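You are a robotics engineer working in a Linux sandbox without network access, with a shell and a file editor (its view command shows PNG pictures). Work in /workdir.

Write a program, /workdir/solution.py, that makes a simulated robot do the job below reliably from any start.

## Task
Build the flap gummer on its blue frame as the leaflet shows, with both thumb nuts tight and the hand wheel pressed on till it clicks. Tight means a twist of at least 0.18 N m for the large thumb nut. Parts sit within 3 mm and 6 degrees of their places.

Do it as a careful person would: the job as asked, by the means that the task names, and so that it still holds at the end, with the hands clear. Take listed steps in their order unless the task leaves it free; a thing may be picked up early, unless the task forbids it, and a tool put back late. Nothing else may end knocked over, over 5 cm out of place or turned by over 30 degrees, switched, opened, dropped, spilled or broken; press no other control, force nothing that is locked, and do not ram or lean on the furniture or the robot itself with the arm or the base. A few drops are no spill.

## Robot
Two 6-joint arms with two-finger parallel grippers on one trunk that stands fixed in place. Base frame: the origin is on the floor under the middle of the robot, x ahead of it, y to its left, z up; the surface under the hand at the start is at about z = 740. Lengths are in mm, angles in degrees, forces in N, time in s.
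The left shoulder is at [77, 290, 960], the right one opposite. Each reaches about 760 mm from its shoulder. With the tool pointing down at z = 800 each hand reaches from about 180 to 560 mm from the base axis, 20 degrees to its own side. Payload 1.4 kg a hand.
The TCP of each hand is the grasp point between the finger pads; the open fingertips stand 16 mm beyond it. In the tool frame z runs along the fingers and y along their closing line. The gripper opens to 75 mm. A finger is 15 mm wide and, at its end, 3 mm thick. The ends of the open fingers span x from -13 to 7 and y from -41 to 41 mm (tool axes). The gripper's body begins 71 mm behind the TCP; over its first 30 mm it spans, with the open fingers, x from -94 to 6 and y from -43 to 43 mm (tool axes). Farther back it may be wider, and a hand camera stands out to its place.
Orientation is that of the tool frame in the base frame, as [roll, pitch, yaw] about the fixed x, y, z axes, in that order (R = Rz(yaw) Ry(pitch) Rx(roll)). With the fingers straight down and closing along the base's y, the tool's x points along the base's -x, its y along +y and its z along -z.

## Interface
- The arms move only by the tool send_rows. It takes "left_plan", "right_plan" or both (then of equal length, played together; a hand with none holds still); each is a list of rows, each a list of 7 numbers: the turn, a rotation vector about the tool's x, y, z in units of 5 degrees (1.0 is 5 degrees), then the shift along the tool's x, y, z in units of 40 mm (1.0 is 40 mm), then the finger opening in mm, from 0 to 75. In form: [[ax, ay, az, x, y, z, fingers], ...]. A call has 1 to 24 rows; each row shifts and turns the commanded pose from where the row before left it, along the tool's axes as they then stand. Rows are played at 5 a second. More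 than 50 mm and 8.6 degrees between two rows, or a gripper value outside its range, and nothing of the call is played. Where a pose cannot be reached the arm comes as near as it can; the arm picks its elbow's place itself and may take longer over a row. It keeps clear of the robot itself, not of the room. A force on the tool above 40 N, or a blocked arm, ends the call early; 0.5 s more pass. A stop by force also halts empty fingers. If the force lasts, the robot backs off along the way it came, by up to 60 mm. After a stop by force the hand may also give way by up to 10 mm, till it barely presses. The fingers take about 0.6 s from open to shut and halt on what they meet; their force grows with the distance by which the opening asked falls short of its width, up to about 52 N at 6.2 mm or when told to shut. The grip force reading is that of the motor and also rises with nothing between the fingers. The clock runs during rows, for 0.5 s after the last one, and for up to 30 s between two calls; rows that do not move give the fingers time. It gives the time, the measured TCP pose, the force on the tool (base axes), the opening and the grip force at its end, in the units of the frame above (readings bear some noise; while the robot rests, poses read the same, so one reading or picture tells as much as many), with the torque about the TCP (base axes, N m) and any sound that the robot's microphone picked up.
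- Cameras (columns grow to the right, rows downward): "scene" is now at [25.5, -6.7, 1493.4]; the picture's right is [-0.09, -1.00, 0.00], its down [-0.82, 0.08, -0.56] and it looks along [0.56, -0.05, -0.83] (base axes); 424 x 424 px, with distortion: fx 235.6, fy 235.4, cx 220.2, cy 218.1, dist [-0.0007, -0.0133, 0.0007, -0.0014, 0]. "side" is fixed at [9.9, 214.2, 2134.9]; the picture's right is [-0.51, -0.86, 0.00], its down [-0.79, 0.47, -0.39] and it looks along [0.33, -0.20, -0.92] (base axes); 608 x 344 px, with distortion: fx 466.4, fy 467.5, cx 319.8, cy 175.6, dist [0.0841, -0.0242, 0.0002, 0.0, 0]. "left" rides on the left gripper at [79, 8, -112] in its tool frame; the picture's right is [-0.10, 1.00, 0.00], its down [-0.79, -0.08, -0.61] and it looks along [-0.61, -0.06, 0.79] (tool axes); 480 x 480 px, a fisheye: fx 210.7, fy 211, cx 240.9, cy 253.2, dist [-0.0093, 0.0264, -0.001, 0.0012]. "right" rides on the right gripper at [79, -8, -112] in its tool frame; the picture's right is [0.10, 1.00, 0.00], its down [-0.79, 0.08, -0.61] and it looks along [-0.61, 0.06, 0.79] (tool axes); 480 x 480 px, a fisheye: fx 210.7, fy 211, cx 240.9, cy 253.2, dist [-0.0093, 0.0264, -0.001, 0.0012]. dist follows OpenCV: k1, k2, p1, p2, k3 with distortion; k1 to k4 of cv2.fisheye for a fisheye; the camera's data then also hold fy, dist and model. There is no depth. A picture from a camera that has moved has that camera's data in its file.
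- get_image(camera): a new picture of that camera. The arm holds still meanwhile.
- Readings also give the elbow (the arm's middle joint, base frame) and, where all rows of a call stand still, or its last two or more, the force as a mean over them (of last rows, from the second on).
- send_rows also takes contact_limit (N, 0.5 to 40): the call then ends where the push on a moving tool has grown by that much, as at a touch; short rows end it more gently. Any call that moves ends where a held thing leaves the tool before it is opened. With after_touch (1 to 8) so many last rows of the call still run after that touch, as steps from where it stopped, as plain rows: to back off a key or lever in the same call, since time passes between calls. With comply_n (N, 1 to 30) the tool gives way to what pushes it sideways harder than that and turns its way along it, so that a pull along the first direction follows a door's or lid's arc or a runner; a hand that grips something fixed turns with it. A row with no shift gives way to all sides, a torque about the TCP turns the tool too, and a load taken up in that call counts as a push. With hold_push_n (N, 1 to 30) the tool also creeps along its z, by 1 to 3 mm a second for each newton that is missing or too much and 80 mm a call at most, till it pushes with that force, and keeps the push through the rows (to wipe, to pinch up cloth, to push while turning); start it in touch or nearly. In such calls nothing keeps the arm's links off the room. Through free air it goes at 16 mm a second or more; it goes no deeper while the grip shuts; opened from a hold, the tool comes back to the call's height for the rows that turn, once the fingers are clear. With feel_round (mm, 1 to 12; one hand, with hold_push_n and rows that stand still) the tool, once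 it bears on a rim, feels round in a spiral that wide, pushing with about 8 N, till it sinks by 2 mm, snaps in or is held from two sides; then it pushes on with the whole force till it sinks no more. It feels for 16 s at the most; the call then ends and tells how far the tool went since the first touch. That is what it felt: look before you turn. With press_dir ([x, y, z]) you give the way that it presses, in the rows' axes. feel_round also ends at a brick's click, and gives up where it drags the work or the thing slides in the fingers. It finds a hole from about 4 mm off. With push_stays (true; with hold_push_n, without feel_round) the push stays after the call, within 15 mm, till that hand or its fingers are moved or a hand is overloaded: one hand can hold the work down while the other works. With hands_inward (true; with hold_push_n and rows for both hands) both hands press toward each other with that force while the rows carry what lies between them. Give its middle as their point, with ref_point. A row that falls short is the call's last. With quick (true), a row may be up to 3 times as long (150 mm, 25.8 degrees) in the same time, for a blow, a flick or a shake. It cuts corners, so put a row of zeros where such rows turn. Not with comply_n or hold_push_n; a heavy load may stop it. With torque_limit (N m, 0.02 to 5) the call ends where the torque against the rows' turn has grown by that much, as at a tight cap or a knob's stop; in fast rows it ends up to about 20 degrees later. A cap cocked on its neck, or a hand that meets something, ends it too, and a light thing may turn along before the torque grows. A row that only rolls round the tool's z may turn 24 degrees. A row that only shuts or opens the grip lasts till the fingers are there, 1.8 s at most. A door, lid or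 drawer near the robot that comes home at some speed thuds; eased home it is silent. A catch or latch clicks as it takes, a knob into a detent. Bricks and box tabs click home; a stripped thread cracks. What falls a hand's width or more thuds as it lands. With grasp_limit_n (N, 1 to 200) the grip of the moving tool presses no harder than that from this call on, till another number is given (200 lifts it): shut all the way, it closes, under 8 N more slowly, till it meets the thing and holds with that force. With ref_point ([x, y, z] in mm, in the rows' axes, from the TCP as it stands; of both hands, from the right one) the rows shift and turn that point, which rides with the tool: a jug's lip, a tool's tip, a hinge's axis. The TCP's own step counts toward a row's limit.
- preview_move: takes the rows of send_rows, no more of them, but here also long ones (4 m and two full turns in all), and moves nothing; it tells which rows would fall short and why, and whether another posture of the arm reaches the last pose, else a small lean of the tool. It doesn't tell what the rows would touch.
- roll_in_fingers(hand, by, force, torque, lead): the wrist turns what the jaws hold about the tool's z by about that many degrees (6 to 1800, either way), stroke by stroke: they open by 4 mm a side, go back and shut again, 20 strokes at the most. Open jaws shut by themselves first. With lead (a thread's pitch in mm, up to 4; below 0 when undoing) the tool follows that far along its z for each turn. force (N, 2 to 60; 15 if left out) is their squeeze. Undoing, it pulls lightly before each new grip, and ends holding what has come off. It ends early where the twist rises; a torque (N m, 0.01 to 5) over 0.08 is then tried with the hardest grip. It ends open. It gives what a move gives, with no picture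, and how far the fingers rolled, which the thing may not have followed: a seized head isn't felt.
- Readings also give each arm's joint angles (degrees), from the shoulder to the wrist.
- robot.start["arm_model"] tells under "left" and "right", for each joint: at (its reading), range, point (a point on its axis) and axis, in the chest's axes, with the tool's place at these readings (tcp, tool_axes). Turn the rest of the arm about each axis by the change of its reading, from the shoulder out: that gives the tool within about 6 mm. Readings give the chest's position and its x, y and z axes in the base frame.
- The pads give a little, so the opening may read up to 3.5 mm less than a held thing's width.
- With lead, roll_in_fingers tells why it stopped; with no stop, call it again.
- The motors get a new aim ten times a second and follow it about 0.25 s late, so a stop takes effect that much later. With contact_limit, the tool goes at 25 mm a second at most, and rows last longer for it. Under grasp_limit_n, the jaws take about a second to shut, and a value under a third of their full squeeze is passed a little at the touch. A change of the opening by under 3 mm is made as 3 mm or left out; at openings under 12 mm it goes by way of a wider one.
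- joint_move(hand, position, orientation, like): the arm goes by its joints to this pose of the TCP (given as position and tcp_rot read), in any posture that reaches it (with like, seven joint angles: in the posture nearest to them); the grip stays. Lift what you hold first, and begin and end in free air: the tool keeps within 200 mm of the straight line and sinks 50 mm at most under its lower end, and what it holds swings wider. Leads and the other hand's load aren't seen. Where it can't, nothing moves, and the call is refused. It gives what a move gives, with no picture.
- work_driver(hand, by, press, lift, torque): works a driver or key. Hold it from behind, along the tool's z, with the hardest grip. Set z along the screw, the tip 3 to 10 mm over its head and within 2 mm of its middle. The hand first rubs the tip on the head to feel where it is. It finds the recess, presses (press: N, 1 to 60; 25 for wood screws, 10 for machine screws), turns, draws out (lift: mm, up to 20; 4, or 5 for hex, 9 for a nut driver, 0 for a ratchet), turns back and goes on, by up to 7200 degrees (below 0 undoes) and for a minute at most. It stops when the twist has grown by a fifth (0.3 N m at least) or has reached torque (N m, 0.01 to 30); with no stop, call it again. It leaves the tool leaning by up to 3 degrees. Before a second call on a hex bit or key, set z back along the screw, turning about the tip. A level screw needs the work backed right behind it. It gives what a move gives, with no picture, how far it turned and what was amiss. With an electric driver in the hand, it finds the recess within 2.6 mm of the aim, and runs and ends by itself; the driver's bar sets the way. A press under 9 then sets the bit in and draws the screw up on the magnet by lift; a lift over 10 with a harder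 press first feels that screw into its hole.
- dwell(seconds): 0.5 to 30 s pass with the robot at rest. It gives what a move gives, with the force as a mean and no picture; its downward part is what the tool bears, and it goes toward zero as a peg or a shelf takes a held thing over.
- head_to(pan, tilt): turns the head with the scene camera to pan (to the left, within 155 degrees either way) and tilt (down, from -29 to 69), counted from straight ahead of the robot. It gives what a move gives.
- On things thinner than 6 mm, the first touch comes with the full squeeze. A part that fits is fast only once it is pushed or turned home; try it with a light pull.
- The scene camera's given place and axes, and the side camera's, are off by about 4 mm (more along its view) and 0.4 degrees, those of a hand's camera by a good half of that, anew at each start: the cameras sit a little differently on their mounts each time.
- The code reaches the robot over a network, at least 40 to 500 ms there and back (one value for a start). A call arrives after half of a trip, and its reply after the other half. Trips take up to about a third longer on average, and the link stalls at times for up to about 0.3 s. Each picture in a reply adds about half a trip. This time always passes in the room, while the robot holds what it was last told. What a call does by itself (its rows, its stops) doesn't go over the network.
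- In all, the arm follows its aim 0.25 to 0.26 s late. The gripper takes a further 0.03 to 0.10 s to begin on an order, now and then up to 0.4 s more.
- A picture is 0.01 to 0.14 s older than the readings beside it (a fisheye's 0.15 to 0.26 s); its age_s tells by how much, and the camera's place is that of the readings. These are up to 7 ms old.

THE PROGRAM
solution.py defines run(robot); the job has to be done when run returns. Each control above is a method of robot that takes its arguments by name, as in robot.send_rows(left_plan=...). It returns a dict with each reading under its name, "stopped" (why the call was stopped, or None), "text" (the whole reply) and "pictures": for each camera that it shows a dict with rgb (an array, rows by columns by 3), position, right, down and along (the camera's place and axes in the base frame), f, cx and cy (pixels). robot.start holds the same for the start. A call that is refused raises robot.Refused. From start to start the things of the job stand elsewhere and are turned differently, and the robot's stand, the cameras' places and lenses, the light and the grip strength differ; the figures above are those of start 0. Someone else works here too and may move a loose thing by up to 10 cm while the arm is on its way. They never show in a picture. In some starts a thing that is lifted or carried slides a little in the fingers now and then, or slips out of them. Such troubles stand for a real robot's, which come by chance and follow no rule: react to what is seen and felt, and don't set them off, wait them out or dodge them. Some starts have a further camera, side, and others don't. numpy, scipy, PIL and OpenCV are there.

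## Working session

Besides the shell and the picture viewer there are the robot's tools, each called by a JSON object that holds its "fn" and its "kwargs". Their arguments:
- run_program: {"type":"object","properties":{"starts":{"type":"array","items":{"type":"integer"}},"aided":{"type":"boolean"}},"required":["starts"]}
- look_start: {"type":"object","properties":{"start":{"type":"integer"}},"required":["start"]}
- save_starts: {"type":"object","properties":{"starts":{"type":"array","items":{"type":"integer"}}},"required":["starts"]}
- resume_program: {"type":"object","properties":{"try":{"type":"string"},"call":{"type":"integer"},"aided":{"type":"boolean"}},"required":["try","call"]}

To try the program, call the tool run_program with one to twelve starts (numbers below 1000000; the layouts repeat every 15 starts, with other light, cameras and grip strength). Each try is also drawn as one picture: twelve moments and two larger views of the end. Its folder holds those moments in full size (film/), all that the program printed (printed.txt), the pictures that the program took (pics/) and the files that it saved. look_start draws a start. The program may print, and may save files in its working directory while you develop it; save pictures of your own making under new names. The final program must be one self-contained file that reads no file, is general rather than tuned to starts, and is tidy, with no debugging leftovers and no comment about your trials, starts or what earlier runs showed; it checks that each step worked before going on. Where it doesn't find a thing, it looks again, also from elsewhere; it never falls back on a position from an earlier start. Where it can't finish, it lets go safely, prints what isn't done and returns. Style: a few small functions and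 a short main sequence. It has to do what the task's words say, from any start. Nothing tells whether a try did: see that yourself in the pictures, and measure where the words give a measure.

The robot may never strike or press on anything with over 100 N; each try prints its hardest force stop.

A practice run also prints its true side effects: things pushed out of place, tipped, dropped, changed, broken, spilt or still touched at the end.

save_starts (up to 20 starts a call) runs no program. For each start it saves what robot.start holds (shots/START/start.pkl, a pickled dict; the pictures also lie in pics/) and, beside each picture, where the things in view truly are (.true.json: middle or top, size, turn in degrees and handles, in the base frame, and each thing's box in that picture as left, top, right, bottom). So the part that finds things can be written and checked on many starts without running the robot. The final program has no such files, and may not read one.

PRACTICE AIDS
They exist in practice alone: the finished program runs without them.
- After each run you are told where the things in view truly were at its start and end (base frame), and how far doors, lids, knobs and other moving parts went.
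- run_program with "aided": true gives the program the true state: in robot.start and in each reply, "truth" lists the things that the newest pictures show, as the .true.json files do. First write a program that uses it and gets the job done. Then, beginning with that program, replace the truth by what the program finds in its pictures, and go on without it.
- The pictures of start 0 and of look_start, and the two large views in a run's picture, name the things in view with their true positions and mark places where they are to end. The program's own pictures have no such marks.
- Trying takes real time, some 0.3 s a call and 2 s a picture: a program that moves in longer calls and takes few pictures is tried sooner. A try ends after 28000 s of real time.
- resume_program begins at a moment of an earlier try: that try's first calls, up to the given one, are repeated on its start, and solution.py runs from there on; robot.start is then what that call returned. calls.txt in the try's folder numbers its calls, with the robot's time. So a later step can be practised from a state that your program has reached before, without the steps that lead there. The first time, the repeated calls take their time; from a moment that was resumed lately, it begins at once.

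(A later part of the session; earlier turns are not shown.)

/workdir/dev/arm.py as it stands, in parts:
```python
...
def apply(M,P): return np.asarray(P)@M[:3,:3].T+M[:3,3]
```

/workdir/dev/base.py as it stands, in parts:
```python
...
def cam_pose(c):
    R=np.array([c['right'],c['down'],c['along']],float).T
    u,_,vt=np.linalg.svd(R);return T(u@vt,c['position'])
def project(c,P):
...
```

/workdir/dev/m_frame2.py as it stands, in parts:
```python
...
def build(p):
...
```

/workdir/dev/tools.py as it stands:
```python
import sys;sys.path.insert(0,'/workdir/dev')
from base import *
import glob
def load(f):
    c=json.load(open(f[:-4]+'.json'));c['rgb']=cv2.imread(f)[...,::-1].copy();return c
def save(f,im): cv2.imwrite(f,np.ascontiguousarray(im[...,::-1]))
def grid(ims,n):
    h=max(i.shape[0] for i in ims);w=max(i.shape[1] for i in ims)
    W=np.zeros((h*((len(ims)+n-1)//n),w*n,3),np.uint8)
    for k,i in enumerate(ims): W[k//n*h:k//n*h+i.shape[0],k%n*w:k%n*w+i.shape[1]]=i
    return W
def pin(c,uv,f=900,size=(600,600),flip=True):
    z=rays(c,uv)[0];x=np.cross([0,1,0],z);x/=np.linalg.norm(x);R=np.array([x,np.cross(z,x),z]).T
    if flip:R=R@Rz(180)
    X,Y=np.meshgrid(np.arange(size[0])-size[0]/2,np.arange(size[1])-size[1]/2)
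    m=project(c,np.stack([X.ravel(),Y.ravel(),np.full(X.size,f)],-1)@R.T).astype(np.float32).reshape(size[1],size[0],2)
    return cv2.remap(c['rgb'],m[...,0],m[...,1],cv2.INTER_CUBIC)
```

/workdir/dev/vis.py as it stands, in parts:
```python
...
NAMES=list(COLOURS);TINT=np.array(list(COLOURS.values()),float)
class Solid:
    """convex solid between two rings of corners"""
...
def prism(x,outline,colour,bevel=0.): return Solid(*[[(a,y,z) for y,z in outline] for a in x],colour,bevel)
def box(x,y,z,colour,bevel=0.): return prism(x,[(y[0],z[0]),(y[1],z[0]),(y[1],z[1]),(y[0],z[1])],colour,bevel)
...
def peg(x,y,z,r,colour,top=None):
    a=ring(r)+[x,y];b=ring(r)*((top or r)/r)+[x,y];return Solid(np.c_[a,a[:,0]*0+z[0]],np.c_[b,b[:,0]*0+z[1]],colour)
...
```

```bash
cd /workdir; cat dev/arm.py dev/vis.py dev/mtools.py
```

```text
from base import *
SIDE={'left':1,'right':-1}
DOWN=np.diag([-1.,1,-1])
LOW=np.array([-145,-88,-88,-178,-88,-118.]);HIGH=np.array([145,118,85,-2,88,118.])
def rotvec(R): return np.degrees(cv2.Rodrigues(np.ascontiguousarray(R))[0].ravel())
def turn(v): return cv2.Rodrigues(np.radians(np.array(v,float)))[0]
def Rx(a): return turn([a,0,0])
def Ry(a): return turn([0,a,0])
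def Rz(a): return turn([0,0,a])
def fk(side,q):
    R=Rz(q[0]);p=np.array([60,300.*side,960])+R@[20,0,0]
    for a,link in zip(q[1:4],([0,0,264],[245,0,60],[0,0,-74])):
        R=R@Ry(a);p=p+R@link
    R=R@Rx(q[4])@Rz(q[5])
    return T(R@DOWN,p+R@[-44,0,-166.3])
def ik(side,M):
    R=M[:3,:3]@DOWN;w=M[:3,3]-R@[-44,0,-166.3]-[60,300.*side,960]
    a1=np.degrees(np.arctan2(w[1],w[0]));S=Rz(-a1)@R
    pitch=np.arctan2(S[0,2],S[2,2]);a5=-np.arcsin(np.clip(S[1,2],-1,1));a6=np.arctan2(S[1,0],S[1,1])
    x=np.hypot(w[0],w[1])-20+74*np.sin(pitch);z=w[2]+74*np.cos(pitch);L=np.hypot(245,60)
    c=(x*x+z*z-264**2-L*L)/(2*264*L)
    if abs(c)>1: return None
    bend=np.arccos(c);a2=np.arctan2(x,z)-np.arctan2(L*np.sin(bend),264+L*c);a3=bend-np.arctan2(245,60)
    return np.r_[a1,np.degrees([a2,a3,pitch-a2-a3,a5,a6])]
def margin(q):
    if q is None: return -99
    return min((q-LOW).min(),(HIGH-q).min(),q[2]+76.2-8)
class Hand:
    def __init__(s,robot,name):
        s.robot,s.name,s.side=robot,name,SIDE[name];s.read(robot.start);s.cmd=s.pose.copy();s.width=75
    def read(s,r):
        s.r=r;n=s.name;s.pose=T(rpy(r[n+'_tcp_rot']),r[n+'_position'])
        j=r[n+'_joint angles'];s.q=np.array([-s.side*j[0],j[1],j[3]-90,j[4]-90,s.side*(j[5]-90),s.side*j[6]])
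        s.force=np.array(r[n+'_force']);s.gap=r[n+'_width'];return r
    def play(s,poses,width=None,**k):
        if width is not None:s.width=width
        for i in range(0,len(poses),24):
            rows=[]
            for B in poses[i:i+24]:
                D=inv(s.cmd)@B;rows.append([*(rotvec(D[:3,:3])/5).tolist(),*(D[:3,3]/40).tolist(),float(s.width)]);s.cmd=B
            r=s.read(s.robot.send_rows(**{s.name+'_plan':rows},**k))
            if r['stopped']: print('STOPPED',r['stopped']);break
        return r
    def joints_path(s,A,B,step=40,ang=8):
        a,b=ik(s.side,A),ik(s.side,B);n=1
        while True:
            P=[fk(s.side,a+(b-a)*i/n) for i in range(n+1)];D=[inv(p)@q for p,q in zip(P,P[1:])]
            m=max(max(np.linalg.norm(d[:3,3])/step,np.linalg.norm(rotvec(d[:3,:3]))/ang) for d in D)
            if m<=1:return P[1:]
            n=max(n+1,int(n*m))
def line(A,B,step=30,ang=7):
    v=rotvec(A[:3,:3].T@B[:3,:3]);d=B[:3,3]-A[:3,3];n=int(max(1,np.ceil(np.linalg.norm(d)/step),np.ceil(np.linalg.norm(v)/ang)))
    return [T(A[:3,:3]@turn(v*i/n),A[:3,3]+d*i/n) for i in range(1,n+1)]
def shifted(M,d): return T(M[:3,:3],M[:3,3]+d)
def apply(M,P): return np.asarray(P)@M[:3,:3].T+M[:3,3]
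from arm import *
def unit(v):
    v=np.asarray(v,float);return v/(np.linalg.norm(v,axis=-1,keepdims=True)+1e-12)
def delta(x): return T(turn(x[:3]),x[3:])
# colour: red-blue, green-purple, lightness (nan: any)
NAN=np.nan
COLOURS=dict(bench=(0,0,0),blue=(-.55,-.05,NAN),bronze=(.95,-.1,NAN),brass=(.8,.15,NAN),red=(.75,-.4,NAN),orange=(1.,-.28,NAN),
             cream=(.1,0,1),steel=(0,0,NAN),black=(0,0,-1),hole=(NAN,NAN,-2),finger=(0,0,-1))
NAMES=list(COLOURS);TINT=np.array(list(COLOURS.values()),float)
class Solid:
    """convex solid between two rings of corners"""
    def __init__(s,lower,upper,colour,bevel=0.):
        n=len(lower);s.V=V=np.vstack([lower,upper]).astype(float);i=np.arange(n);j=(i+1)%n
        N=unit(np.vstack([np.cross(V[j]-V[i],V[i+n]-V[i])]+[np.cross(V[k+1]-V[k],V[k+n//2+1]-V[k]) for k in(0,n)]));A=V[np.r_[i,0,n]]
        s.N=N*np.sign(((A-V.mean(0))*N).sum(1))[:,None];s.D=(s.N*A).sum(1)
        s.ends=np.c_[np.r_[i,i+n,i],np.r_[j,j+n,i+n]];s.faces=np.c_[np.r_[i,i,i],np.r_[i*0+n,i*0+n+1,(i-1)%n]]
        s.colour,s.bevel=NAMES.index(colour),bevel
def prism(x,outline,colour,bevel=0.): return Solid(*[[(a,y,z) for y,z in outline] for a in x],colour,bevel)
def box(x,y,z,colour,bevel=0.): return prism(x,[(y[0],z[0]),(y[1],z[0]),(y[1],z[1]),(y[0],z[1])],colour,bevel)
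def ring(r):
    n=12 if r<5 else 24;a=np.arange(n)*2*np.pi/n;return np.c_[np.cos(a),np.sin(a)]*r*2/(1+np.cos(np.pi/n))
def peg(x,y,z,r,colour,top=None):
    a=ring(r)+[x,y];b=ring(r)*((top or r)/r)+[x,y];return Solid(np.c_[a,a[:,0]*0+z[0]],np.c_[b,b[:,0]*0+z[1]],colour)
def axle(x,r,colour): return prism(x,ring(r),colour)
class Shape:
    def __init__(s,solids,step=2.5,like=None):
        s.solids=solids;s.N=np.vstack([o.N for o in solids]);s.D=np.concatenate([o.D for o in solids]);s.counts=[len(o.D) for o in solids];s.colours=[o.colour for o in solids]
        E=np.vstack([o.V[o.ends] for o in solids]);F=np.vstack([o.N[o.faces] for o in solids]);B=np.concatenate([[o.bevel]*len(o.ends) for o in solids])
        L=np.linalg.norm(E[:,1]-E[:,0],axis=1);s.k=k=like.k if like else np.ceil(L/step).astype(int)*(L>.5)
        e=np.repeat(np.arange(len(k)),k);f=(np.arange(len(e))-(np.cumsum(k)-k)[e]+.5)/k[e]
        s.P=E[e,0]+f[:,None]*(E[e,1]-E[e,0]);s.T=unit(E[e,1]-E[e,0]);s.F=F[e];s.B=B[e,None]
    def edge_points(s,eye,ix=None):
        front=np.einsum('ijk,ik->ij',s.F,eye-s.P)>0;both=s.F.sum(1)
        rim=front[:,0]^front[:,1];out=unit(np.cross(s.T,eye-s.P));out*=np.sign((out*both).sum(1))[:,None]
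        P=s.P+s.B*(np.where(rim[:,None],out,unit(both))-both/(1+(s.F[:,0]*s.F[:,1]).sum(1))[:,None])
        if ix is None: ix=np.flatnonzero(rim|(front.all(1)&((s.F[:,0]*s.F[:,1]).sum(1)<.8)))
        return ix,P[ix]
def cast(scene,d):
    """scene: [(shape, pose in camera)] -> depth, colour, normal"""
    N=np.vstack([s.N@X[:3,:3].T for s,X in scene]).astype(np.float32);D=np.concatenate([s.D+s.N@X[:3,:3].T@X[:3,3] for s,X in scene]).astype(np.float32)-.03
    counts=sum((s.counts for s,_ in scene),[]);first=np.cumsum([0]+counts[:-1]);colours=np.array(sum((s.colours for s,_ in scene),[]))
    den=d.astype(np.float32)@N.T+np.float32(1e-9);t=D/den;enter=np.where(den<0,t,np.float32(-1e9))
    near=np.maximum.reduceat(enter,first,1);near[(near>np.minimum.reduceat(np.where(den<0,np.float32(1e9),t),first,1))|(near<0)]=1e9
    depth=near.min(1);return depth,np.where(depth<1e8,colours[near.argmin(1)],0),N[(enter==depth[:,None]).argmax(1)]
class View:
    def __init__(s,c,white=None):
        s.c=c;rgb=c['rgb'].astype(np.float32);s.pose=cam_pose(c);h,w=rgb.shape[:2]
        if white is None:
            sm=rgb[20:200:4,100:380:4].reshape(-1,3);sm=sm[sm.mean(1)>25];m=np.median(sm,0)
            for tol in(.15,.08):
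                ch=sm/sm.mean(1)[:,None]-m/m.mean();m=np.median(sm[np.abs(ch).max(1)<tol],0)
            white=m
        s.rgb=rgb/np.array(white,np.float32)
    def inside(s,uv):
        c=s.c;ok=(uv>3).all(-1)&(uv<np.array(c['rgb'].shape[1::-1])-4).all(-1)
        return ok&(np.linalg.norm(uv-[c['cx'],c['cy']],axis=-1)<237) if c['model']=='fisheye' else ok
def tint(rgb):
    l=rgb.mean(-1)+.2;return np.stack([(rgb[...,0]-rgb[...,2])/l,(rgb[...,1]-(rgb[...,0]+rgb[...,2])/2)/l,np.log(np.maximum(l,.1)/1.2)],-1)
class Edges:
    """the edges of a shape that a camera should see"""
    def __init__(s,view,shape,X,others=(),most=900):
        c=view.c;s.view=view;ix,P=shape.edge_points(inv(X)[:3,3]);Q=apply(X,P);uv=project(c,Q);ok=view.inside(uv)&(Q[:,2]>5)
        k=np.flatnonzero(ok);k=k[np.linspace(0,len(k)-1,min(len(k),most)).astype(int)];ix,P,Q,uv=ix[k],P[k],Q[k],uv[k]
        scene=[(shape,X),*others];k=cast(scene,unit(Q))[0]>np.linalg.norm(Q,axis=1)-1.-4*shape.B[ix,0];ix,P,Q,uv=ix[k],P[k],Q[k],uv[k]
        n=unit(project(c,Q+.1*shape.T[ix]@X[:3,:3].T)-uv)@[[0,1],[-1,0]];gap=.9+(shape.B[ix]*.45*c['f']/np.linalg.norm(Q,axis=1)[:,None])
        (_,a,na),(_,b,nb)=[cast(scene,rays(c,uv+g*n)) for g in(-gap,gap)]
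        k=((a!=b)|((na*nb).sum(1)<.8))&((a+b)>0);s.ix,s.P,s.uv,s.n,s.a,s.b=ix[k],P[k],uv[k],n[k],a[k],b[k]
        d=np.nan_to_num(TINT[s.b]-TINT[s.a]);hue=np.linalg.norm(d[:,:2],axis=1);by_hue=hue>.3
        s.sign=np.where(by_hue[:,None],d*[1,1,0]/(hue*hue*.4+1e-6)[:,None],np.sign(d)*[0,0,1/.15]);s.free=~s.sign.any(1)
    def contrast(s,before,after):
        agree=np.where(s.free[:,None],.5,np.clip(np.einsum('ijk,ik->ij',tint(after)-tint(before),s.sign),0,1))
        g=np.linalg.norm(after-before,axis=-1)/(after+before+.6).mean(-1);return agree*g*g/(g*g+.12**2)
    def search(s,reach):
        d=np.arange(-reach-1.5,reach+1.6,.5);t=s.n@[[0,1],[-1,0]];line=s.uv[:,None]+d[:,None]*s.n[:,None]
        p=sum(cv2.remap(s.view.rgb,(line+o*t[:,None]).astype(np.float32),None,cv2.INTER_CUBIC) for o in(-.8,0,.8))/3
        g=np.linalg.norm(p[:,2:]-p[:,:-2],axis=2);a,b,c=g[:,1:-3],g[:,2:-2],g[:,3:-1];peak=(b>a)&(b>=c)
        s.at=d[3:-3]+.25*(a-c)/np.minimum(a-2*b+c,-1e-6)*peak;s.weight=peak*s.contrast(p[:,:-6],p[:,6:])
    def match(s,moved,sigma):
        w=s.weight*np.exp(-(s.at-moved[:,None])**2/(2*sigma**2));j=w.argmax(1);i=np.arange(len(j));return s.at[i,j]-moved,w[i,j]
    def slopes(s,X):
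        Q=apply(X,s.P);g=np.stack([((project(s.view.c,Q+.01*e)-project(s.view.c,Q))*s.n).sum(1)*100 for e in X[:3,:3].T],1)
        return np.hstack([np.radians(np.cross(s.P,g)),g])
    def best_shift(s,reach):
        sh=np.mgrid[-reach:reach+1,-reach:reach+1].reshape(2,-1).T;m=s.uv[:,None]+sh
        score=s.contrast(*[cv2.remap(s.view.rgb,(m+o*s.n[:,None]).astype(np.float32),None,cv2.INTER_LINEAR) for o in(-1.2,1.2)]).mean(0)
        return sh[score.argmax()],score.max()
def slide(view,shape,X,reach,others=()):
    e=Edges(view,shape,X,others,300);d,score=e.best_shift(reach);o=e.uv.mean(0);a,b=rays(view.c,[o,o+d]);return T(rv(np.cross(a,b)))@X,score
def refine(view,shape,X,others=(),info=np.diag([.1,.1,.1,.01,.01,.01]),sigmas=(3,1.5,.8)):
    X0=X
    for sigma in sigmas:
        e=Edges(view,shape,X,others);e.search(int(2*sigma+1.5));J=e.slopes(X);D=inv(X0)@X;x0=np.r_[rotvec(D[:3,:3]),D[:3,3]];x=np.zeros(6)
        for s in sigma*np.array([1,1,.8,.8,.6,.6,.6]):
            r,w=e.match(J@x,s);H=J.T@(J*w[:,None])+info;x+=np.linalg.solve(H,J.T@(w*r)-info@(x+x0))
        X=X@delta(x)
    return X,e.match(J@x,1.)[1].sum()/np.where(e.free,.5,1).sum()
from tools import *
from vis import *
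BLOCKER=Shape([box((-90,9),(s*35,s*72),(-110,18),'finger') for s in(-1,1)]+[box((-90,10),(-72,72),(-250,-55),'finger')],step=50)
def blocker(side): return [(BLOCKER,inv(T(np.array([[-.097*side,.9952,0],[-.787,-.077*side,-.6123],[-.6093,-.06*side,.7906]]).T,[79.7,8*side,-111.3])))]
def draw(view,shape,X,others=(),size=(400,400),rad=6,most=700,dots=True):
    e=Edges(view,shape,X,others,most);uv=e.uv;e.search(3);r,w=e.match(np.zeros(len(uv)),1.)
    lo=np.maximum(uv.min(0)-6,0).astype(int);hi=np.minimum(uv.max(0)+6,479).astype(int)
    zoom=min(size[0]/(hi[0]-lo[0]),size[1]/(hi[1]-lo[1]))
    im=cv2.resize(view.c['rgb'][lo[1]:hi[1],lo[0]:hi[0]],None,fx=zoom,fy=zoom,interpolation=cv2.INTER_CUBIC)
    im=(255*(im/255.)**.75).astype(np.uint8)
    if dots:
      for p,k in zip((uv-lo+.5)*zoom-.5,w): cv2.circle(im,(int(p[0]*8),int(p[1]*8)),rad,(0,255,0) if k>.2 else (255,0,255),-1,cv2.LINE_AA,3)
    return im[::-1,::-1]
def bundle(build,par,views,free,sigs=(1.5,1.5,1,1,1,.8,.8),step=2,damp=1.,pd=(.3,.3,.3,.03,.03,.03),quiet=False):
    for sig in sigs:
        S=Shape(build(par),step);S2=[Shape(build({**par,k:par[k]+.01}),like=S) for k in free];m=len(free);N=m+6*len(views);H=np.zeros((N,N));g=np.zeros(N);q=[]
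        for j,(v,X,oth) in enumerate(views):
            e=Edges(v,S,X,oth,2500);e.search(int(2*sig+1.5));r,w=e.match(np.zeros(len(e.uv)),sig);eye=inv(X)[:3,3]
            J=np.hstack([np.stack([((project(v.c,apply(X,s.edge_points(eye,e.ix)[1]))-e.uv)*e.n).sum(1)/.01 for s in S2],1).clip(-5,5),e.slopes(X)])
            I=np.r_[:m,m+6*j:m+6*j+6];H[np.ix_(I,I)]+=J.T@(J*w[:,None]);g[I]+=J.T@(w*r);q.append((w*r*r).sum()/w.sum())
        H+=np.diag(np.r_[np.ones(m)*damp,np.tile(pd,len(views))]);x=np.linalg.solve(H,g)
        for k,d in zip(free,x): par[k]+=d
        for j,v in enumerate(views): v[1]=v[1]@delta(x[m+6*j:m+6*j+6])
    sd=np.sqrt(np.diag(np.linalg.inv(H)))*.5
    if not quiet: print(' '.join(f'{k}={par[k]:.2f}'+(f'({s:.1f})' if s>.1 else '') for k,s in zip(free,sd)),'rms',np.sqrt(np.mean(q)).round(2))
    return par
```

```bash
cd /workdir; cat dev/base.py dev/tools.py dev/m_frame.py dev/m_frame2.py dev/e4.py; ls /tmp/*.pkl; cat py
```

```text
import numpy as np, cv2, json, pickle
from scipy.spatial.transform import Rotation as Rot
def rpy(a): return Rot.from_euler('xyz',a,degrees=True).as_matrix()
def to_rpy(R): return Rot.from_matrix(R).as_euler('xyz',degrees=True)
def rv(v): return Rot.from_rotvec(v).as_matrix()
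def T(R=np.eye(3),p=(0,0,0)):
    M=np.eye(4);M[:3,:3]=R;M[:3,3]=p;return M
def inv(M): return T(M[:3,:3].T,-M[:3,:3].T@M[:3,3])
def Rz(a): return rv([0,0,np.radians(a)])
def Ry(a): return rv([0,np.radians(a),0])
def Rx(a): return rv([np.radians(a),0,0])
def cam_pose(c):
    R=np.array([c['right'],c['down'],c['along']],float).T
    u,_,vt=np.linalg.svd(R);return T(u@vt,c['position'])
def project(c,P):
    P=np.atleast_2d(P);x,y,z=P.T;k=c['dist']
    if c['model']=='fisheye':
        r=np.hypot(x,y)+1e-12;t=np.arctan2(r,z);t2=t*t
        s=t*(1+t2*(k[0]+t2*(k[1]+t2*(k[2]+t2*k[3]))))/r
        a,b=x*s,y*s
    else:
        x,y=x/z,y/z;r2=x*x+y*y;g=1+r2*(k[0]+r2*(k[1]+r2*k[4]))
        a=x*g+2*k[2]*x*y+k[3]*(r2+2*x*x);b=y*g+k[2]*(r2+2*y*y)+2*k[3]*x*y
    return np.stack([c['f']*a+c['cx'],c['fy']*b+c['cy']],-1)
def rays(c,uv):
    uv=np.atleast_2d(np.array(uv,float));a=(uv[:,0]-c['cx'])/c['f'];b=(uv[:,1]-c['cy'])/c['fy'];k=c['dist']
    if c['model']=='fisheye':
        r=np.hypot(a,b)+1e-12;t=r.copy()
        for _ in range(12):
            t2=t*t;t=r/(1+t2*(k[0]+t2*(k[1]+t2*(k[2]+t2*k[3]))))
        return np.stack([a/r*np.sin(t),b/r*np.sin(t),np.cos(t)],-1)
    x,y=a.copy(),b.copy()
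    for _ in range(12):
        r2=x*x+y*y;g=1+r2*(k[0]+r2*(k[1]+r2*k[4]))
        x,y=(a-2*k[2]*x*y-k[3]*(r2+2*x*x))/g,(b-k[2]*(r2+2*y*y)-2*k[3]*x*y)/g
    d=np.stack([x,y,np.ones_like(x)],-1);return d/np.linalg.norm(d,axis=1)[:,None]
def on_plane(c,uv,z,M=None):
    M=cam_pose(c) if M is None else M
    d=rays(c,uv)@M[:3,:3].T;return M[:3,3]+d*((z-M[2,3])/d[:,2])[:,None]
class Arm:
    def __init__(s,start,hand):
        m=start['arm_model'][hand];ix=[0,1,3,4,5,6]
        s.at=np.array(m['at'])[ix];s.rng=np.array(m['range'])[ix]
        s.pt=np.array(m['point'])[ix]+start['chest position'];s.ax=np.array(m['axis'])[ix]
        s.ax/=np.linalg.norm(s.ax,axis=1)[:,None]
        u,_,vt=np.linalg.svd(np.array(m['tool_axes']).T)
        s.M=T(u@vt,np.array(m['tcp'])+start['chest position'])
    def fk(s,q,jac=False):
        M=np.eye(4);A=[];P=[]
        for i in range(6):
            A.append(M[:3,:3]@s.ax[i]);P.append(M[:3,:3]@s.pt[i]+M[:3,3])
            R=cv2.Rodrigues(s.ax[i]*np.radians(q[i]-s.at[i]))[0];M=M@T(R,s.pt[i]-R@s.pt[i])
        M=M@s.M
        if not jac: return M
        A=np.array(A);return M,np.vstack([np.cross(A,M[:3,3]-np.array(P)).T,A.T]),np.array(P)
    def ik(s,G,q=None):
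        if q is None:
            d=G[:3,3]-s.pt[0];q=np.array([-np.degrees(np.arctan2(d[1],d[0]))*np.sign(-s.ax[0][2]),40,70,60,90,0.])
        q=np.array(q,float)
        for _ in range(60):
            M,J,_=s.fk(q,True);e=np.r_[G[:3,3]-M[:3,3],200*cv2.Rodrigues(G[:3,:3]@M[:3,:3].T)[0].ravel()]
            if np.abs(e).max()<.02:break
            J[3:]*=200;dq=np.degrees(np.linalg.solve(J.T@J+25*np.eye(6),J.T@e))
            q=np.clip(q+dq*min(1,25/np.abs(dq).max()),s.rng[:,0],s.rng[:,1])
        return q,np.linalg.norm(e)
def tri(obs):
    A=np.zeros((3,3));b=np.zeros(3);L=[]
    for M,d in obs:
        d=M[:3,:3]@d;Q=np.eye(3)-np.outer(d,d);A+=Q;b+=Q@M[:3,3];L.append((Q,M[:3,3]))
    p=np.linalg.solve(A,b);return p,[round(float(np.linalg.norm(Q@(p-o))),2) for Q,o in L]
import sys;sys.path.insert(0,'/workdir/dev')
from base import *
import glob
def load(f):
    c=json.load(open(f[:-4]+'.json'));c['rgb']=cv2.imread(f)[...,::-1].copy();return c
def save(f,im): cv2.imwrite(f,np.ascontiguousarray(im[...,::-1]))
def grid(ims,n):
    h=max(i.shape[0] for i in ims);w=max(i.shape[1] for i in ims)
    W=np.zeros((h*((len(ims)+n-1)//n),w*n,3),np.uint8)
    for k,i in enumerate(ims): W[k//n*h:k//n*h+i.shape[0],k%n*w:k%n*w+i.shape[1]]=i
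    return W
def pin(c,uv,f=900,size=(600,600),flip=True):
    z=rays(c,uv)[0];x=np.cross([0,1,0],z);x/=np.linalg.norm(x);R=np.array([x,np.cross(z,x),z]).T
    if flip:R=R@Rz(180)
    X,Y=np.meshgrid(np.arange(size[0])-size[0]/2,np.arange(size[1])-size[1]/2)
    m=project(c,np.stack([X.ravel(),Y.ravel(),np.full(X.size,f)],-1)@R.T).astype(np.float32).reshape(size[1],size[0],2)
    return cv2.remap(c['rgb'],m[...,0],m[...,1],cv2.INTER_CUBIC)
from tools import *
from vis0 import *
par=dict(L=105,Yf=-69.5,Yb=70.5,H=20,xi=81,xo=95,y0=-13,y1=7,y2=27,y3=47,y4=57,y5=67,zs=35,zt=108,zw=45,zl=65,px0=64,px1=76,py0=-63,py1=-20,pz=64,
  sx=88,sy=37,sz=139,sr=3,qx=88,qy=-3,qz=117,qr=3,ax=70,ay=-56,by=-26,az=80,ar=3,lx0=45,lx1=61,lf0=-12,lf1=-9,lb0=43,lb1=46,lz=25,ex0=77,ex1=80,ey0=2,ey1=32)
def build(p):
    g=type('P',(),p);S=[box((-g.L,g.L),(g.Yf,g.Yb),(0,g.H),'blue')]
    for s in(-1,1):
        x=(s*g.xi,s*g.xo)
        for y,z in(((g.y0,g.y1),g.zt),((g.y1,g.y2),g.zs),((g.y2,g.y3),g.zt),((g.y3,g.y4),g.zw),((g.y4,g.y5),g.zl)): S.append(box(x,y,(g.H,z),'blue'))
        S.append(box((s*g.px0,s*g.px1),(g.py0,g.py1),(g.H,g.pz),'blue'))
        for x,y,z0,z1,r in((g.sx,g.sy,g.zt,g.sz,g.sr),(g.qx,g.qy,g.zt,g.qz,g.qr),(g.ax,g.ay,g.pz,g.az,g.ar),(g.ax,g.by,g.pz,g.az,g.ar)): S.append(Cyl((s*x,y,z0),(s*x,y,z1),r,'steel'))
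        for x,y in(((g.lx0,g.lx1),(g.lf0,g.lf1)),((g.lx0,g.lx1),(g.lb0,g.lb1)),((g.ex0,g.ex1),(g.ey0,g.ey1))): S.append(box((s*x[0],s*x[1]),y,(g.H,g.lz),'blue'))
    return S
def entries():
    out=[]
    for run in('005_start9','005_start8'):
        for e in pickle.load(open(f'/workdir/runs/{run}/log.pkl','rb')):
            if e['tag'].startswith('frame'):
                e['F']=T(Rz(-45),[423,399,740]) if '9' in run else T(Rz(-86),[459,-14,740]);out.append(e)
    return out
if __name__=='__main__':
    E=entries();S=build(par);V=[]
    for e in E:
        c=e['pic'];X=inv(cam_pose(c))@e['F'];X,_=coarse(S,c,X);X,q=fit_pose(S,c,X);V.append([c,X])
    pickle.dump((par,V),open('/tmp/frame.pkl','wb'))
    save('/workdir/v/a.png',grid([draw(S,*V[i],step=2.5,size=(600,500)) for i in(1,4,5,8,12,16)],3))
from mtools import *
par=dict(L=105,Yf=-69.5,Yb=70.5,H=20,rb=2.5,rp=.5,xi=84,xo=98,y0=-14.5,y1=5.5,y2=26,y3=46,y4=49,y5=58,y6=67.5,zs=35,zt=108,zw=48,zl=60,zk=60,ch=3,px0=60.5,px1=73,py0=-61,py1=-15.5,pz=64,
  sx=91,sy=36,sz=138,sr=3,qy=-4.5,qz=118,ax=66.7,ay=-51,by=-22.5,az=81,ar=2.5,lx0=43,lx1=60,lf0=-14.5,lf1=-10.5,lb0=42,lb1=46,lz=24.5,ex0=77,ex1=81,ey0=0,ey1=31)
def build(p):
    g=type('P',(),p);S=[box((-g.L,g.L),(g.Yf,g.Yb),(0,g.H),'blue',g.rb)];H=g.H;c=g.ch
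    for s in(-1,1):
        x=(s*g.xi,s*g.xo)
        for o in([(g.y0,H),(g.y1,H),(g.y1,g.zt-c),(g.y1-c,g.zt),(g.y0,g.zt)],[(g.y2,H),(g.y3,H),(g.y3,g.zt),(g.y2+c,g.zt),(g.y2,g.zt-c)],
                 [(g.y5,H),(g.y6,H),(g.y6,g.zl),(g.y5+c,g.zl),(g.y5,g.zl-c)],[(g.y3,H),(g.y4,H),(g.y4,g.zk-c),(g.y3,g.zk)]): S.append(prism(x,o,'blue'))
        S+=[box(x,(g.y1,g.y2),(H,g.zs),'blue'),box(x,(g.y4,g.y5),(H,g.zw),'blue'),box((s*g.px0,s*g.px1),(g.py0,g.py1),(H,g.pz),'blue')]
        for x,y,z0,z1,r in((g.sx,g.sy,g.zt,g.sz,g.sr),(g.sx,g.qy,g.zt,g.qz,g.ar),(g.ax,g.ay,g.pz,g.az,g.ar),(g.ax,g.by,g.pz,g.az,g.ar)): S.append(peg(s*x,y,(z0,z1),r,'steel'))
        for x,y in(((g.lx0,g.lx1),(g.lf0,g.lf1)),((g.lx0,g.lx1),(g.lb0,g.lb1)),((g.ex0,g.ex1),(g.ey0,g.ey1))): S.append(box((s*x[0],s*x[1]),y,(H,g.lz),'blue'))
    return S
if __name__=='__main__':
    _,V0=pickle.load(open('/tmp/frame2.pkl','rb'));S=Shape(build(par));V=[]
    for i,(c,X) in enumerate(V0):
        v=View(c);o=blocker(1 if i<15 else -1);X,q=refine(v,S,X@T(p=[0,0,-3]),o);V.append([v,X,o]);print(round(q,2),end=' ')
    free=[k for k in par if k not in('L','Yf','rp','ch')]
    bundle(build,par,V,free,sigs=(1.5,1.5,1.5,1,1,1,1,1));bundle(build,par,V,free,sigs=(1,1,1,1,.8,.8))
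    pickle.dump((par,V),open('/tmp/frame3.pkl','wb'));S=Shape(build(par))
    save('/workdir/v/a.png',grid([draw(V[i][0],S,V[i][1],V[i][2],size=(600,500),most=3000) for i in(1,4,5,8,12,16)],3))
import sys;sys.path.insert(0,'/workdir/dev')
from e3 import *
import e3
def odd(r): return [l for l in r['text'].split('\n') if not l.startswith(('left_','right_','chest','head','time','left joints','right joints'))]
def run(robot):
    np.set_printoptions(precision=1,suppress=True,linewidth=200)
    H={n:Hand(robot,n) for n in SIDE};th=robot.start['truth'];log=[]
    fr=[t for t in th if t['name']=='gummer frame'][0]
    def park(h): goto(h,fk(h.side,[35*h.side,-10,15,-15,0,0]),fr)
    for h in H.values():park(h)
    def st(h,tag): print(tag,h.r['time'],h.pose[:3,3],h.q-ik(h.side,h.cmd),h.force,odd(h.r),h.r['stopped'])
    def sync(h,M):
        t=time.time();h.read(robot.joint_move(hand=h.name,position=M[:3,3].tolist(),orientation=to_rpy(M[:3,:3]).tolist()));h.cmd=M;st(h,f'sync {time.time()-t:.1f}')
        h.play([M]);st(h,'after')
    def shoot(h,tag):
        r=robot.get_image(camera=h.name);log.append(dict(tag=tag,hand=h.name,pic=r['pictures'][h.name],pose=h.pose,q=h.q,truth=r['truth'],other={n:(g.pose,g.gap) for n,g in H.items()}))
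        if odd(h.r): st(h,tag)
    def tour(h,tag,P,views,**k):
        P=np.array(P,float);rad=np.degrees(np.arctan2(P[1]-300*h.side,P[0]-60))
        for head,tilt in views:
            M,d=view(h,P,rad+head,tilt,fr,**k)
            if M is None: print('no view',tag,head,tilt);continue
            goto(h,M,fr)
            if np.abs(h.q-ik(h.side,h.cmd)).max()>3.5: st(h,'lost');sync(h,shifted(h.pose,[0,0,10]))
            shoot(h,f'{tag} {head} {tilt} {d}')
    V=[(-80,40),(-30,45),(0,10),(30,45),(80,40)]
    if abs(fr['centre'][0]-459)<2:
        h=H['right']
        tour(h,'block',(265,-275,756),V[:3])
        M=T(DOWN,[380,-560,800]);goto(h,M,fr);st(h,'above');sync(h,M)
        h.play(line(M,shifted(M,[0,0,-90]),10),0,contact_limit=4);print(h.r['text']);st(h,'touch')
        for i in range(2): h.read(robot.dwell(seconds=1));st(h,'dwell')
        h.cmd=h.pose;h.play(line(h.cmd,shifted(h.cmd,[0,0,30]),10));st(h,'up30')
        sync(h,M)
        for z in range(770,700,-10):
            h.play(line(h.cmd,T(DOWN,[380,-560,z]),10));st(h,f'z {z}')
        h.play(line(h.cmd,M));st(h,'up')
        h.play(line(M,shifted(M,[0,0,-35]),10));st(h,'near')
        h.play([h.cmd]*15,hold_push_n=10);st(h,'push')
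        h.play([h.cmd]*3);st(h,'still')
        h.play(line(h.cmd,shifted(h.cmd,[0,0,40]),10));st(h,'up40')
        sync(h,M)
    else:
        h=H['left'];g=H['right']
        tour(h,'wiper',(381,363,751),V,d0=100,off=-15)
        tour(h,'wiper',(374,283,751),[(-60,40),(60,40)],d0=100,off=-15)
        tour(h,'roller',(548,205,766),V+[(50,25)],d0=100,off=-15);tour(h,'roller',(580,400,766),V+[(-50,25)],d0=100,off=-15)
        tour(h,'trough',(459,334,751),V[2:],d0=100,off=-15)
        park(h);park(g)
        goto(h,T(Rz(-60)@Ry(-75)@DOWN,[400,60,1040]),fr)
        for yaw,w in ((-30,75),(30,75),(90,75),(140,75),(140,20),(90,20),(30,20),(-30,20)):
            g.width=w;goto(g,T(Rz(yaw)@DOWN,[400-25*np.cos(np.radians(yaw)),-70-25*np.sin(np.radians(yaw)),910]),dict(fr,centre=[900,0,0]));st(g,'pose');shoot(h,'gripper');shoot(g,'own')
    pickle.dump(log,open('log.pkl','wb'))
/tmp/frame.pkl
/tmp/frame2.pkl
/tmp/frame3.pkl
#!/bin/bash
OMP_NUM_THREADS=1 OPENBLAS_NUM_THREADS=1 PYTHONPATH=$PYTHONPATH:/workdir/dev exec python3 "$@"
```

View /workdir/start0/pics/000_scene.png

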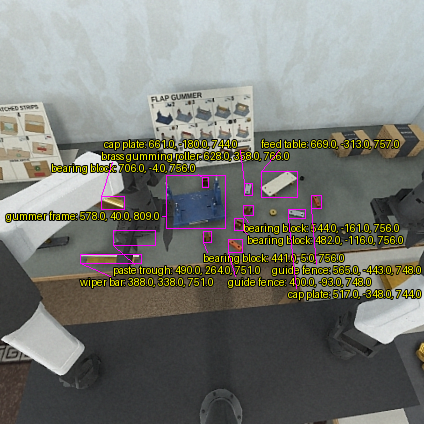

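```bash
cd /workdir; mkdir -p data; cp /tmp/frame3.pkl data/; cat > /tmp/a.py <<'E'
from mtools import *
L=pickle.load(open('runs/005_start8/log.pkl','rb'))
P={'block':(265,-275,756),'cap':(261,-431,744),'fence':(307,-518,748),'table':(428,-355,757),'buffer':(315,-235,745),'nut':(330,-306,748),'wheel':(412,-209,752)}
ims=[]
for i in list(range(0,15)):
    e=L[i];c=e['pic'];p=P[e['tag'].split()[0]];uv=project(c,apply(inv(cam_pose(c)),[p]))
    print(i,e['tag'],uv.round())
    ims.append(pin(c,uv,f=600,size=(300,300)))
save('v/a.png',grid(ims,5))
E
./py /tmp/a.py
```

```text
0 block -80 40 130 [[240. 113.]]
1 block -30 45 120 [[246. 126.]]
2 block 0 10 160 [[233. 120.]]
3 block 30 45 120 [[218. 121.]]
4 block 80 40 130 [[226. 115.]]
5 cap -80 40 140 [[291. 108.]]
6 cap -30 45 130 [[289. 141.]]
7 cap 0 10 170 [[258. 143.]]
8 cap 30 45 130 [[294.  65.]]
9 cap 80 40 140 [[283. 100.]]
10 fence -80 40 140 [[217.  27.]]
11 fence -30 45 130 [[285.  30.]]
12 fence 0 10 170 [[277.  75.]]
13 fence 30 45 130 [[300.  67.]]
14 fence 80 40 140 [[272. 101.]]
```

View /workdir/v/a.png

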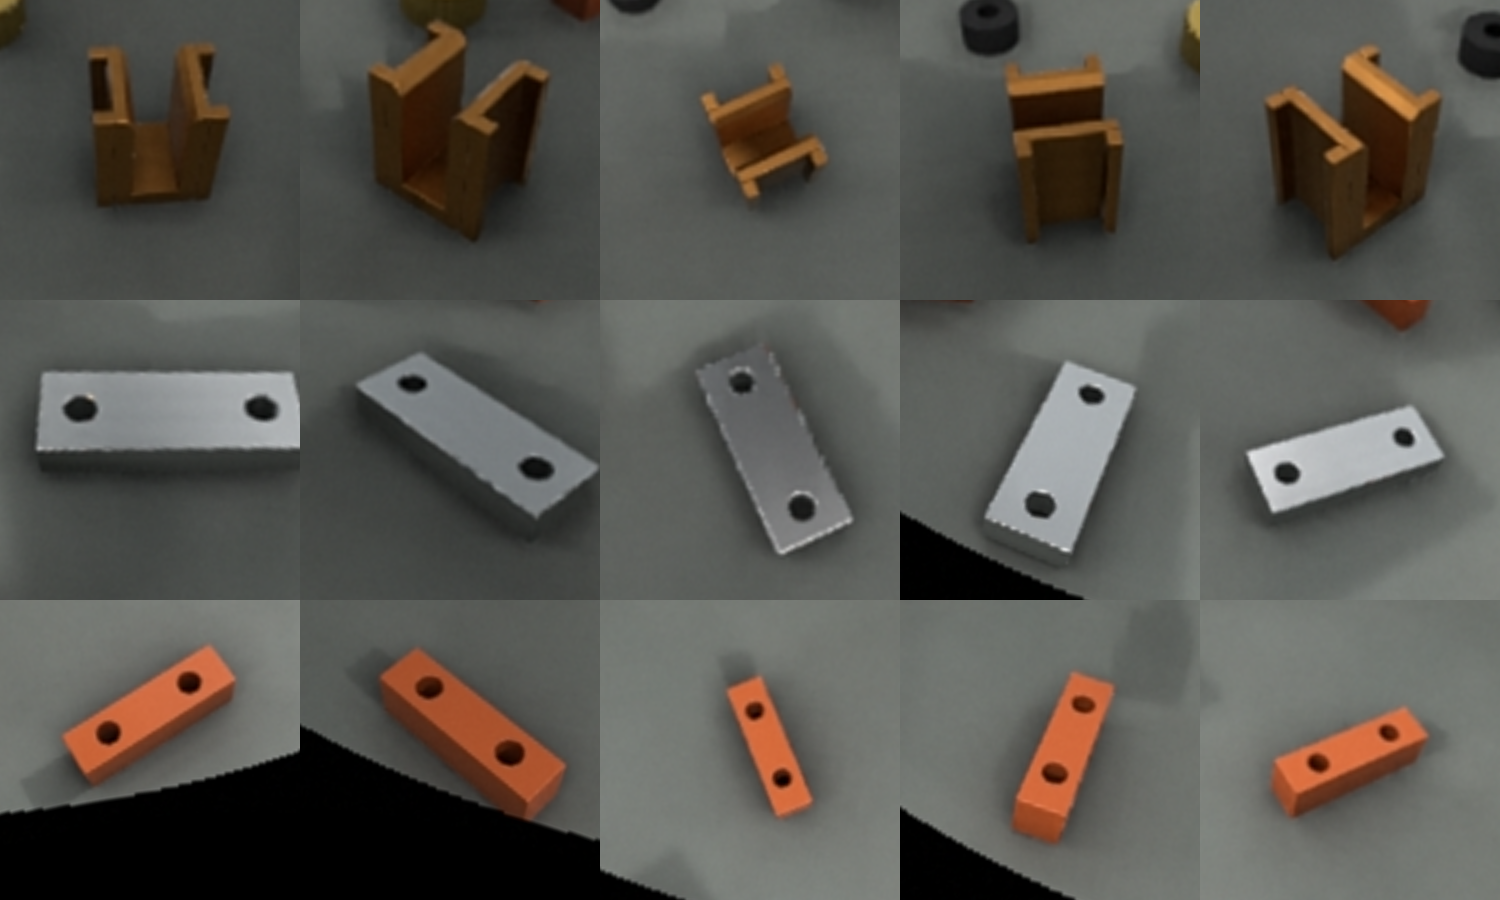

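```bash
cd /workdir; cat > /tmp/a.py <<'E'
from mtools import *
L=pickle.load(open('runs/005_start8/log.pkl','rb'))
P={'block':(265,-275,756),'cap':(261,-431,744),'fence':(307,-518,748),'table':(428,-355,757),'buffer':(315,-235,745),'nut':(330,-306,748),'wheel':(412,-209,752)}
ims=[]
for i in list(range(15,35)):
    e=L[i];c=e['pic'];t=e['tag'].split()[0];p=P[t];uv=project(c,apply(inv(cam_pose(c)),[p]))
    ims.append(pin(c,uv,f=dict(table=220,buffer=800,nut=800,wheel=480)[t],size=(280,240)))
save('v/a.png',grid(ims,5))
E
./py /tmp/a.py
```

```text
(no output)
```

View /workdir/v/a.png

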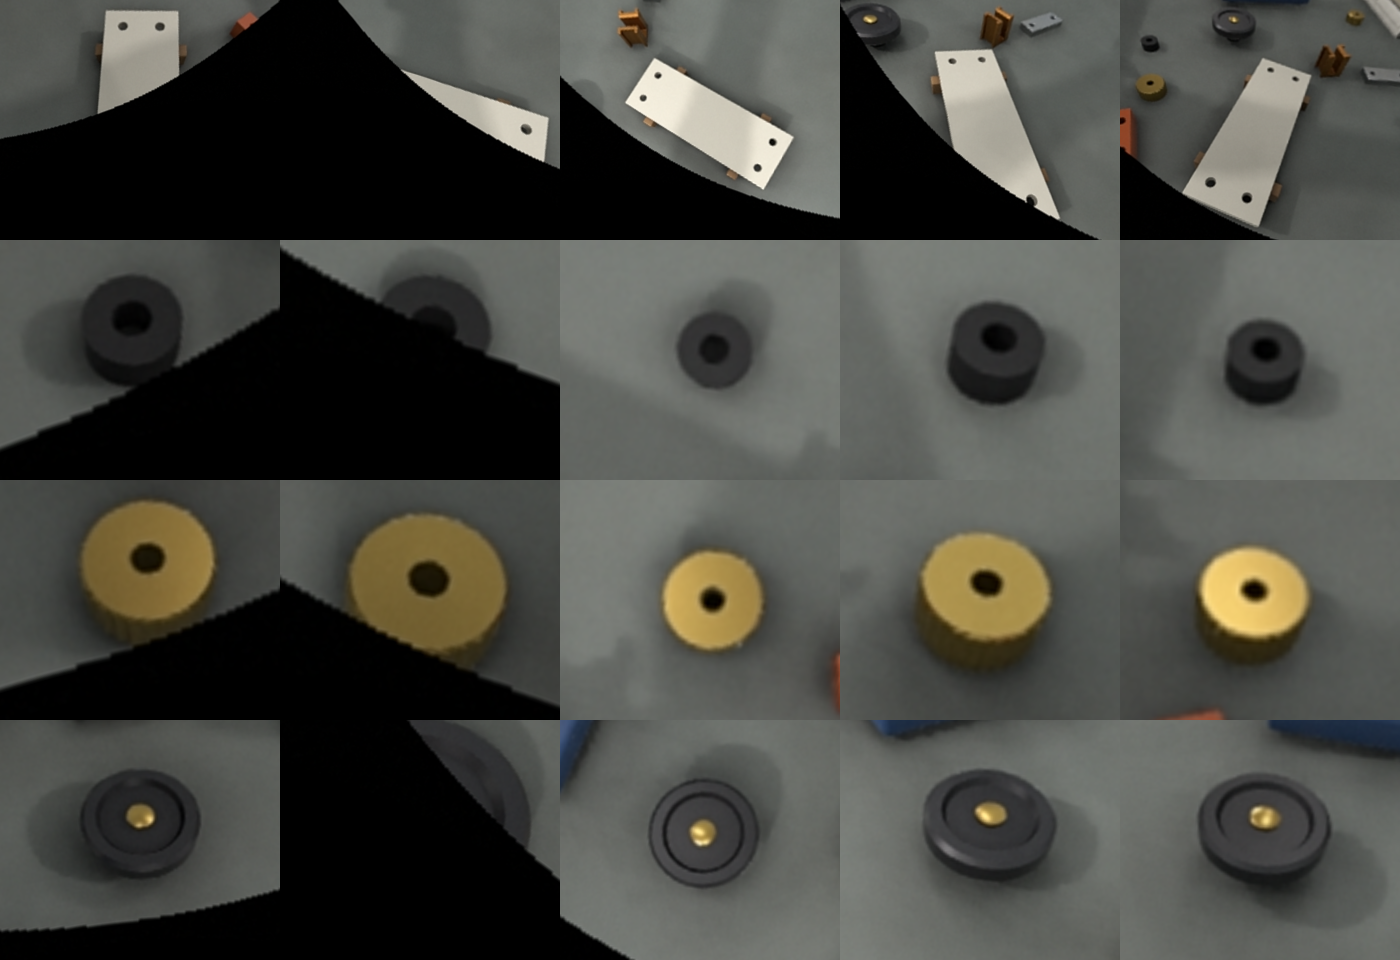

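```bash
cd /workdir; cat > dev/m_scene.py <<'E'
from mtools import *
import m_frame2,sys
fpar,FV=pickle.load(open('/workdir/data/frame3.pkl','rb'))
def moved(S,M):
    out=[]
    for o in S:
        V=apply(M,o.V);n=len(V)//2;out.append(Solid(V[:n],V[n:],NAMES[o.colour],o.bevel))
    return out
def hole(x,y,z,r): return peg(x,y,(z-.3,z+.1),r,'hole')
par=dict(fpar,b_hx=10.5,b_hy=13.5,b_H=32,b_by=9.7,b_fx=7.2,b_sw=5.4,b_fz=4,b_c=2,c_x=11,c_y=29,c_H=9,c_hy=20,c_r=3.7,f_x=7,f_y=26,f_H=16,f_hy=14,f_r=3.3,
 t_x=80,t_y=28,t_z=14,t_H=6,t_hx=66,t_hy=14,t_r=3.5,u_r=9,u_H=10,u_h=3.8,n_r=12,n_H=14,n_h=3,w_r=26,w_z0=15,w_z1=25,w_ri=19,w_c=6)
def parts(p):
    g=type('P',(),p);D={}
    S=[box((-g.b_hx,g.b_hx),(-g.b_sw,g.b_sw),(0,g.b_fz),'bronze')]
    for s in(-1,1):
        S.append(prism((-g.b_hx,g.b_hx),[(s*g.b_sw,0),(s*g.b_by,0),(s*g.b_by,g.b_H),(s*(g.b_sw+g.b_c),g.b_H),(s*g.b_sw,g.b_H-g.b_c)],'bronze'))
        for t in(-1,1): S.append(box((t*g.b_fx,t*g.b_hx),(s*g.b_by,s*g.b_hy),(0,g.b_H),'bronze'))
    D['bearing block']=S
    D['cap plate']=[box((-g.c_x,g.c_x),(-g.c_y,g.c_y),(0,g.c_H),'steel')]+[hole(0,s*g.c_hy,g.c_H,g.c_r) for s in(-1,1)]
    D['guide fence']=[box((-g.f_x,g.f_x),(-g.f_y,g.f_y),(0,g.f_H),'orange')]+[hole(0,s*g.f_hy,g.f_H,g.f_r) for s in(-1,1)]
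    D['feed table']=[box((-g.t_x,g.t_x),(-g.t_y,g.t_y),(g.t_z,g.t_z+g.t_H),'cream')]+[hole(t*g.t_hx,s*g.t_hy,g.t_z+g.t_H,g.t_r) for s in(-1,1) for t in(-1,1)]
    D['rubber buffer']=[peg(0,0,(0,g.u_H),g.u_r,'black'),hole(0,0,g.u_H,g.u_h)]
    D['nut']=[peg(0,0,(0,g.n_H),g.n_r,'brass'),hole(0,0,g.n_H,g.n_h)]
    D['wheel']=[peg(0,0,(g.w_z0,g.w_z1),g.w_r,'black')]
    D['gummer frame']=m_frame2.build(p)
    return D
if __name__=='__main__':
    L=pickle.load(open('/workdir/runs/005_start8/log.pkl','rb'))
    th={}
    for e in L:
        for t in e['truth']: th[(t['name'],round(t['centre'][0]/10),round(t['centre'][1]/10))]=t
    for t in th.values(): print(t)
E
./py dev/m_scene.py
```

```text
{'name': 'gummer frame', 'centre': [459.0, -14.0, 809.0], 'size': [210.0, 141.0, 139.0], 'yaw': -86.0, 'tilt': 0, 'foot_top_z': [740.0, 879.0]}
{'name': 'bearing block', 'centre': [588.0, 20.0, 756.0], 'size': [21.0, 27.0, 32.0], 'yaw': -122.0, 'tilt': 0, 'foot_top_z': [740.0, 772.0]}
{'name': 'bearing block', 'centre': [285.0, -4.0, 756.0], 'size': [21.0, 27.0, 32.0], 'yaw': -121.0, 'tilt': 0, 'foot_top_z': [740.0, 772.0]}
{'name': 'bearing block', 'centre': [524.0, -268.0, 756.0], 'size': [21.0, 27.0, 32.0], 'yaw': -84.0, 'tilt': 0, 'foot_top_z': [740.0, 772.0]}
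{'name': 'bearing block', 'centre': [265.0, -275.0, 756.0], 'size': [21.0, 27.0, 32.0], 'yaw': 117.0, 'tilt': 0, 'foot_top_z': [740.0, 772.0]}
{'name': 'brass gumming roller', 'centre': [459.0, 277.0, 766.0], 'size': [34.0, 34.0, 222.0], 'yaw': -173.0, 'tilt': 90, 'foot_top_z': [747.0, 785.0]}
{'name': 'red pressure roller', 'centre': [537.0, 296.0, 766.0], 'size': [28.0, 28.0, 206.0], 'yaw': -173.0, 'tilt': 90, 'foot_top_z': [750.0, 782.0]}
{'name': 'paste trough', 'centre': [358.0, 313.0, 751.0], 'size': [152.0, 50.0, 23.0], 'yaw': -84.0, 'tilt': 0, 'foot_top_z': [740.0, 763.0]}
{'name': 'wiper bar', 'centre': [249.0, 309.0, 751.0], 'size': [200.0, 24.0, 22.0], 'yaw': -114.0, 'tilt': 0, 'foot_top_z': [740.0, 762.0]}
{'name': 'feed table', 'centre': [428.0, -355.0, 757.0], 'size': [160.0, 56.0, 6.0], 'yaw': -117.0, 'tilt': 0, 'foot_top_z': [754.0, 760.0]}
{'name': 'guide fence', 'centre': [307.0, -518.0, 748.0], 'size': [14.0, 52.0, 16.0], 'yaw': 76.0, 'tilt': 0, 'foot_top_z': [740.0, 756.0]}
{'name': 'cap plate', 'centre': [598.0, -280.0, 744.0], 'size': [22.0, 58.0, 9.0], 'yaw': 85.0, 'tilt': 0, 'foot_top_z': [740.0, 749.0]}
{'name': 'rubber buffer', 'centre': [301.0, -89.0, 745.0], 'size': [18.0, 18.0, 10.0], 'yaw': -180.0, 'tilt': 0, 'foot_top_z': [740.0, 750.0]}
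{'name': 'guide fence', 'centre': [317.0, -364.0, 748.0], 'size': [14.0, 52.0, 16.0], 'yaw': -168.0, 'tilt': 0, 'foot_top_z': [740.0, 756.0]}
{'name': 'cap plate', 'centre': [261.0, -431.0, 744.0], 'size': [22.0, 58.0, 9.0], 'yaw': -99.0, 'tilt': 0, 'foot_top_z': [740.0, 749.0]}
{'name': 'rubber buffer', 'centre': [315.0, -235.0, 745.0], 'size': [18.0, 18.0, 10.0], 'yaw': 100.0, 'tilt': 0, 'foot_top_z': [740.0, 750.0]}
```

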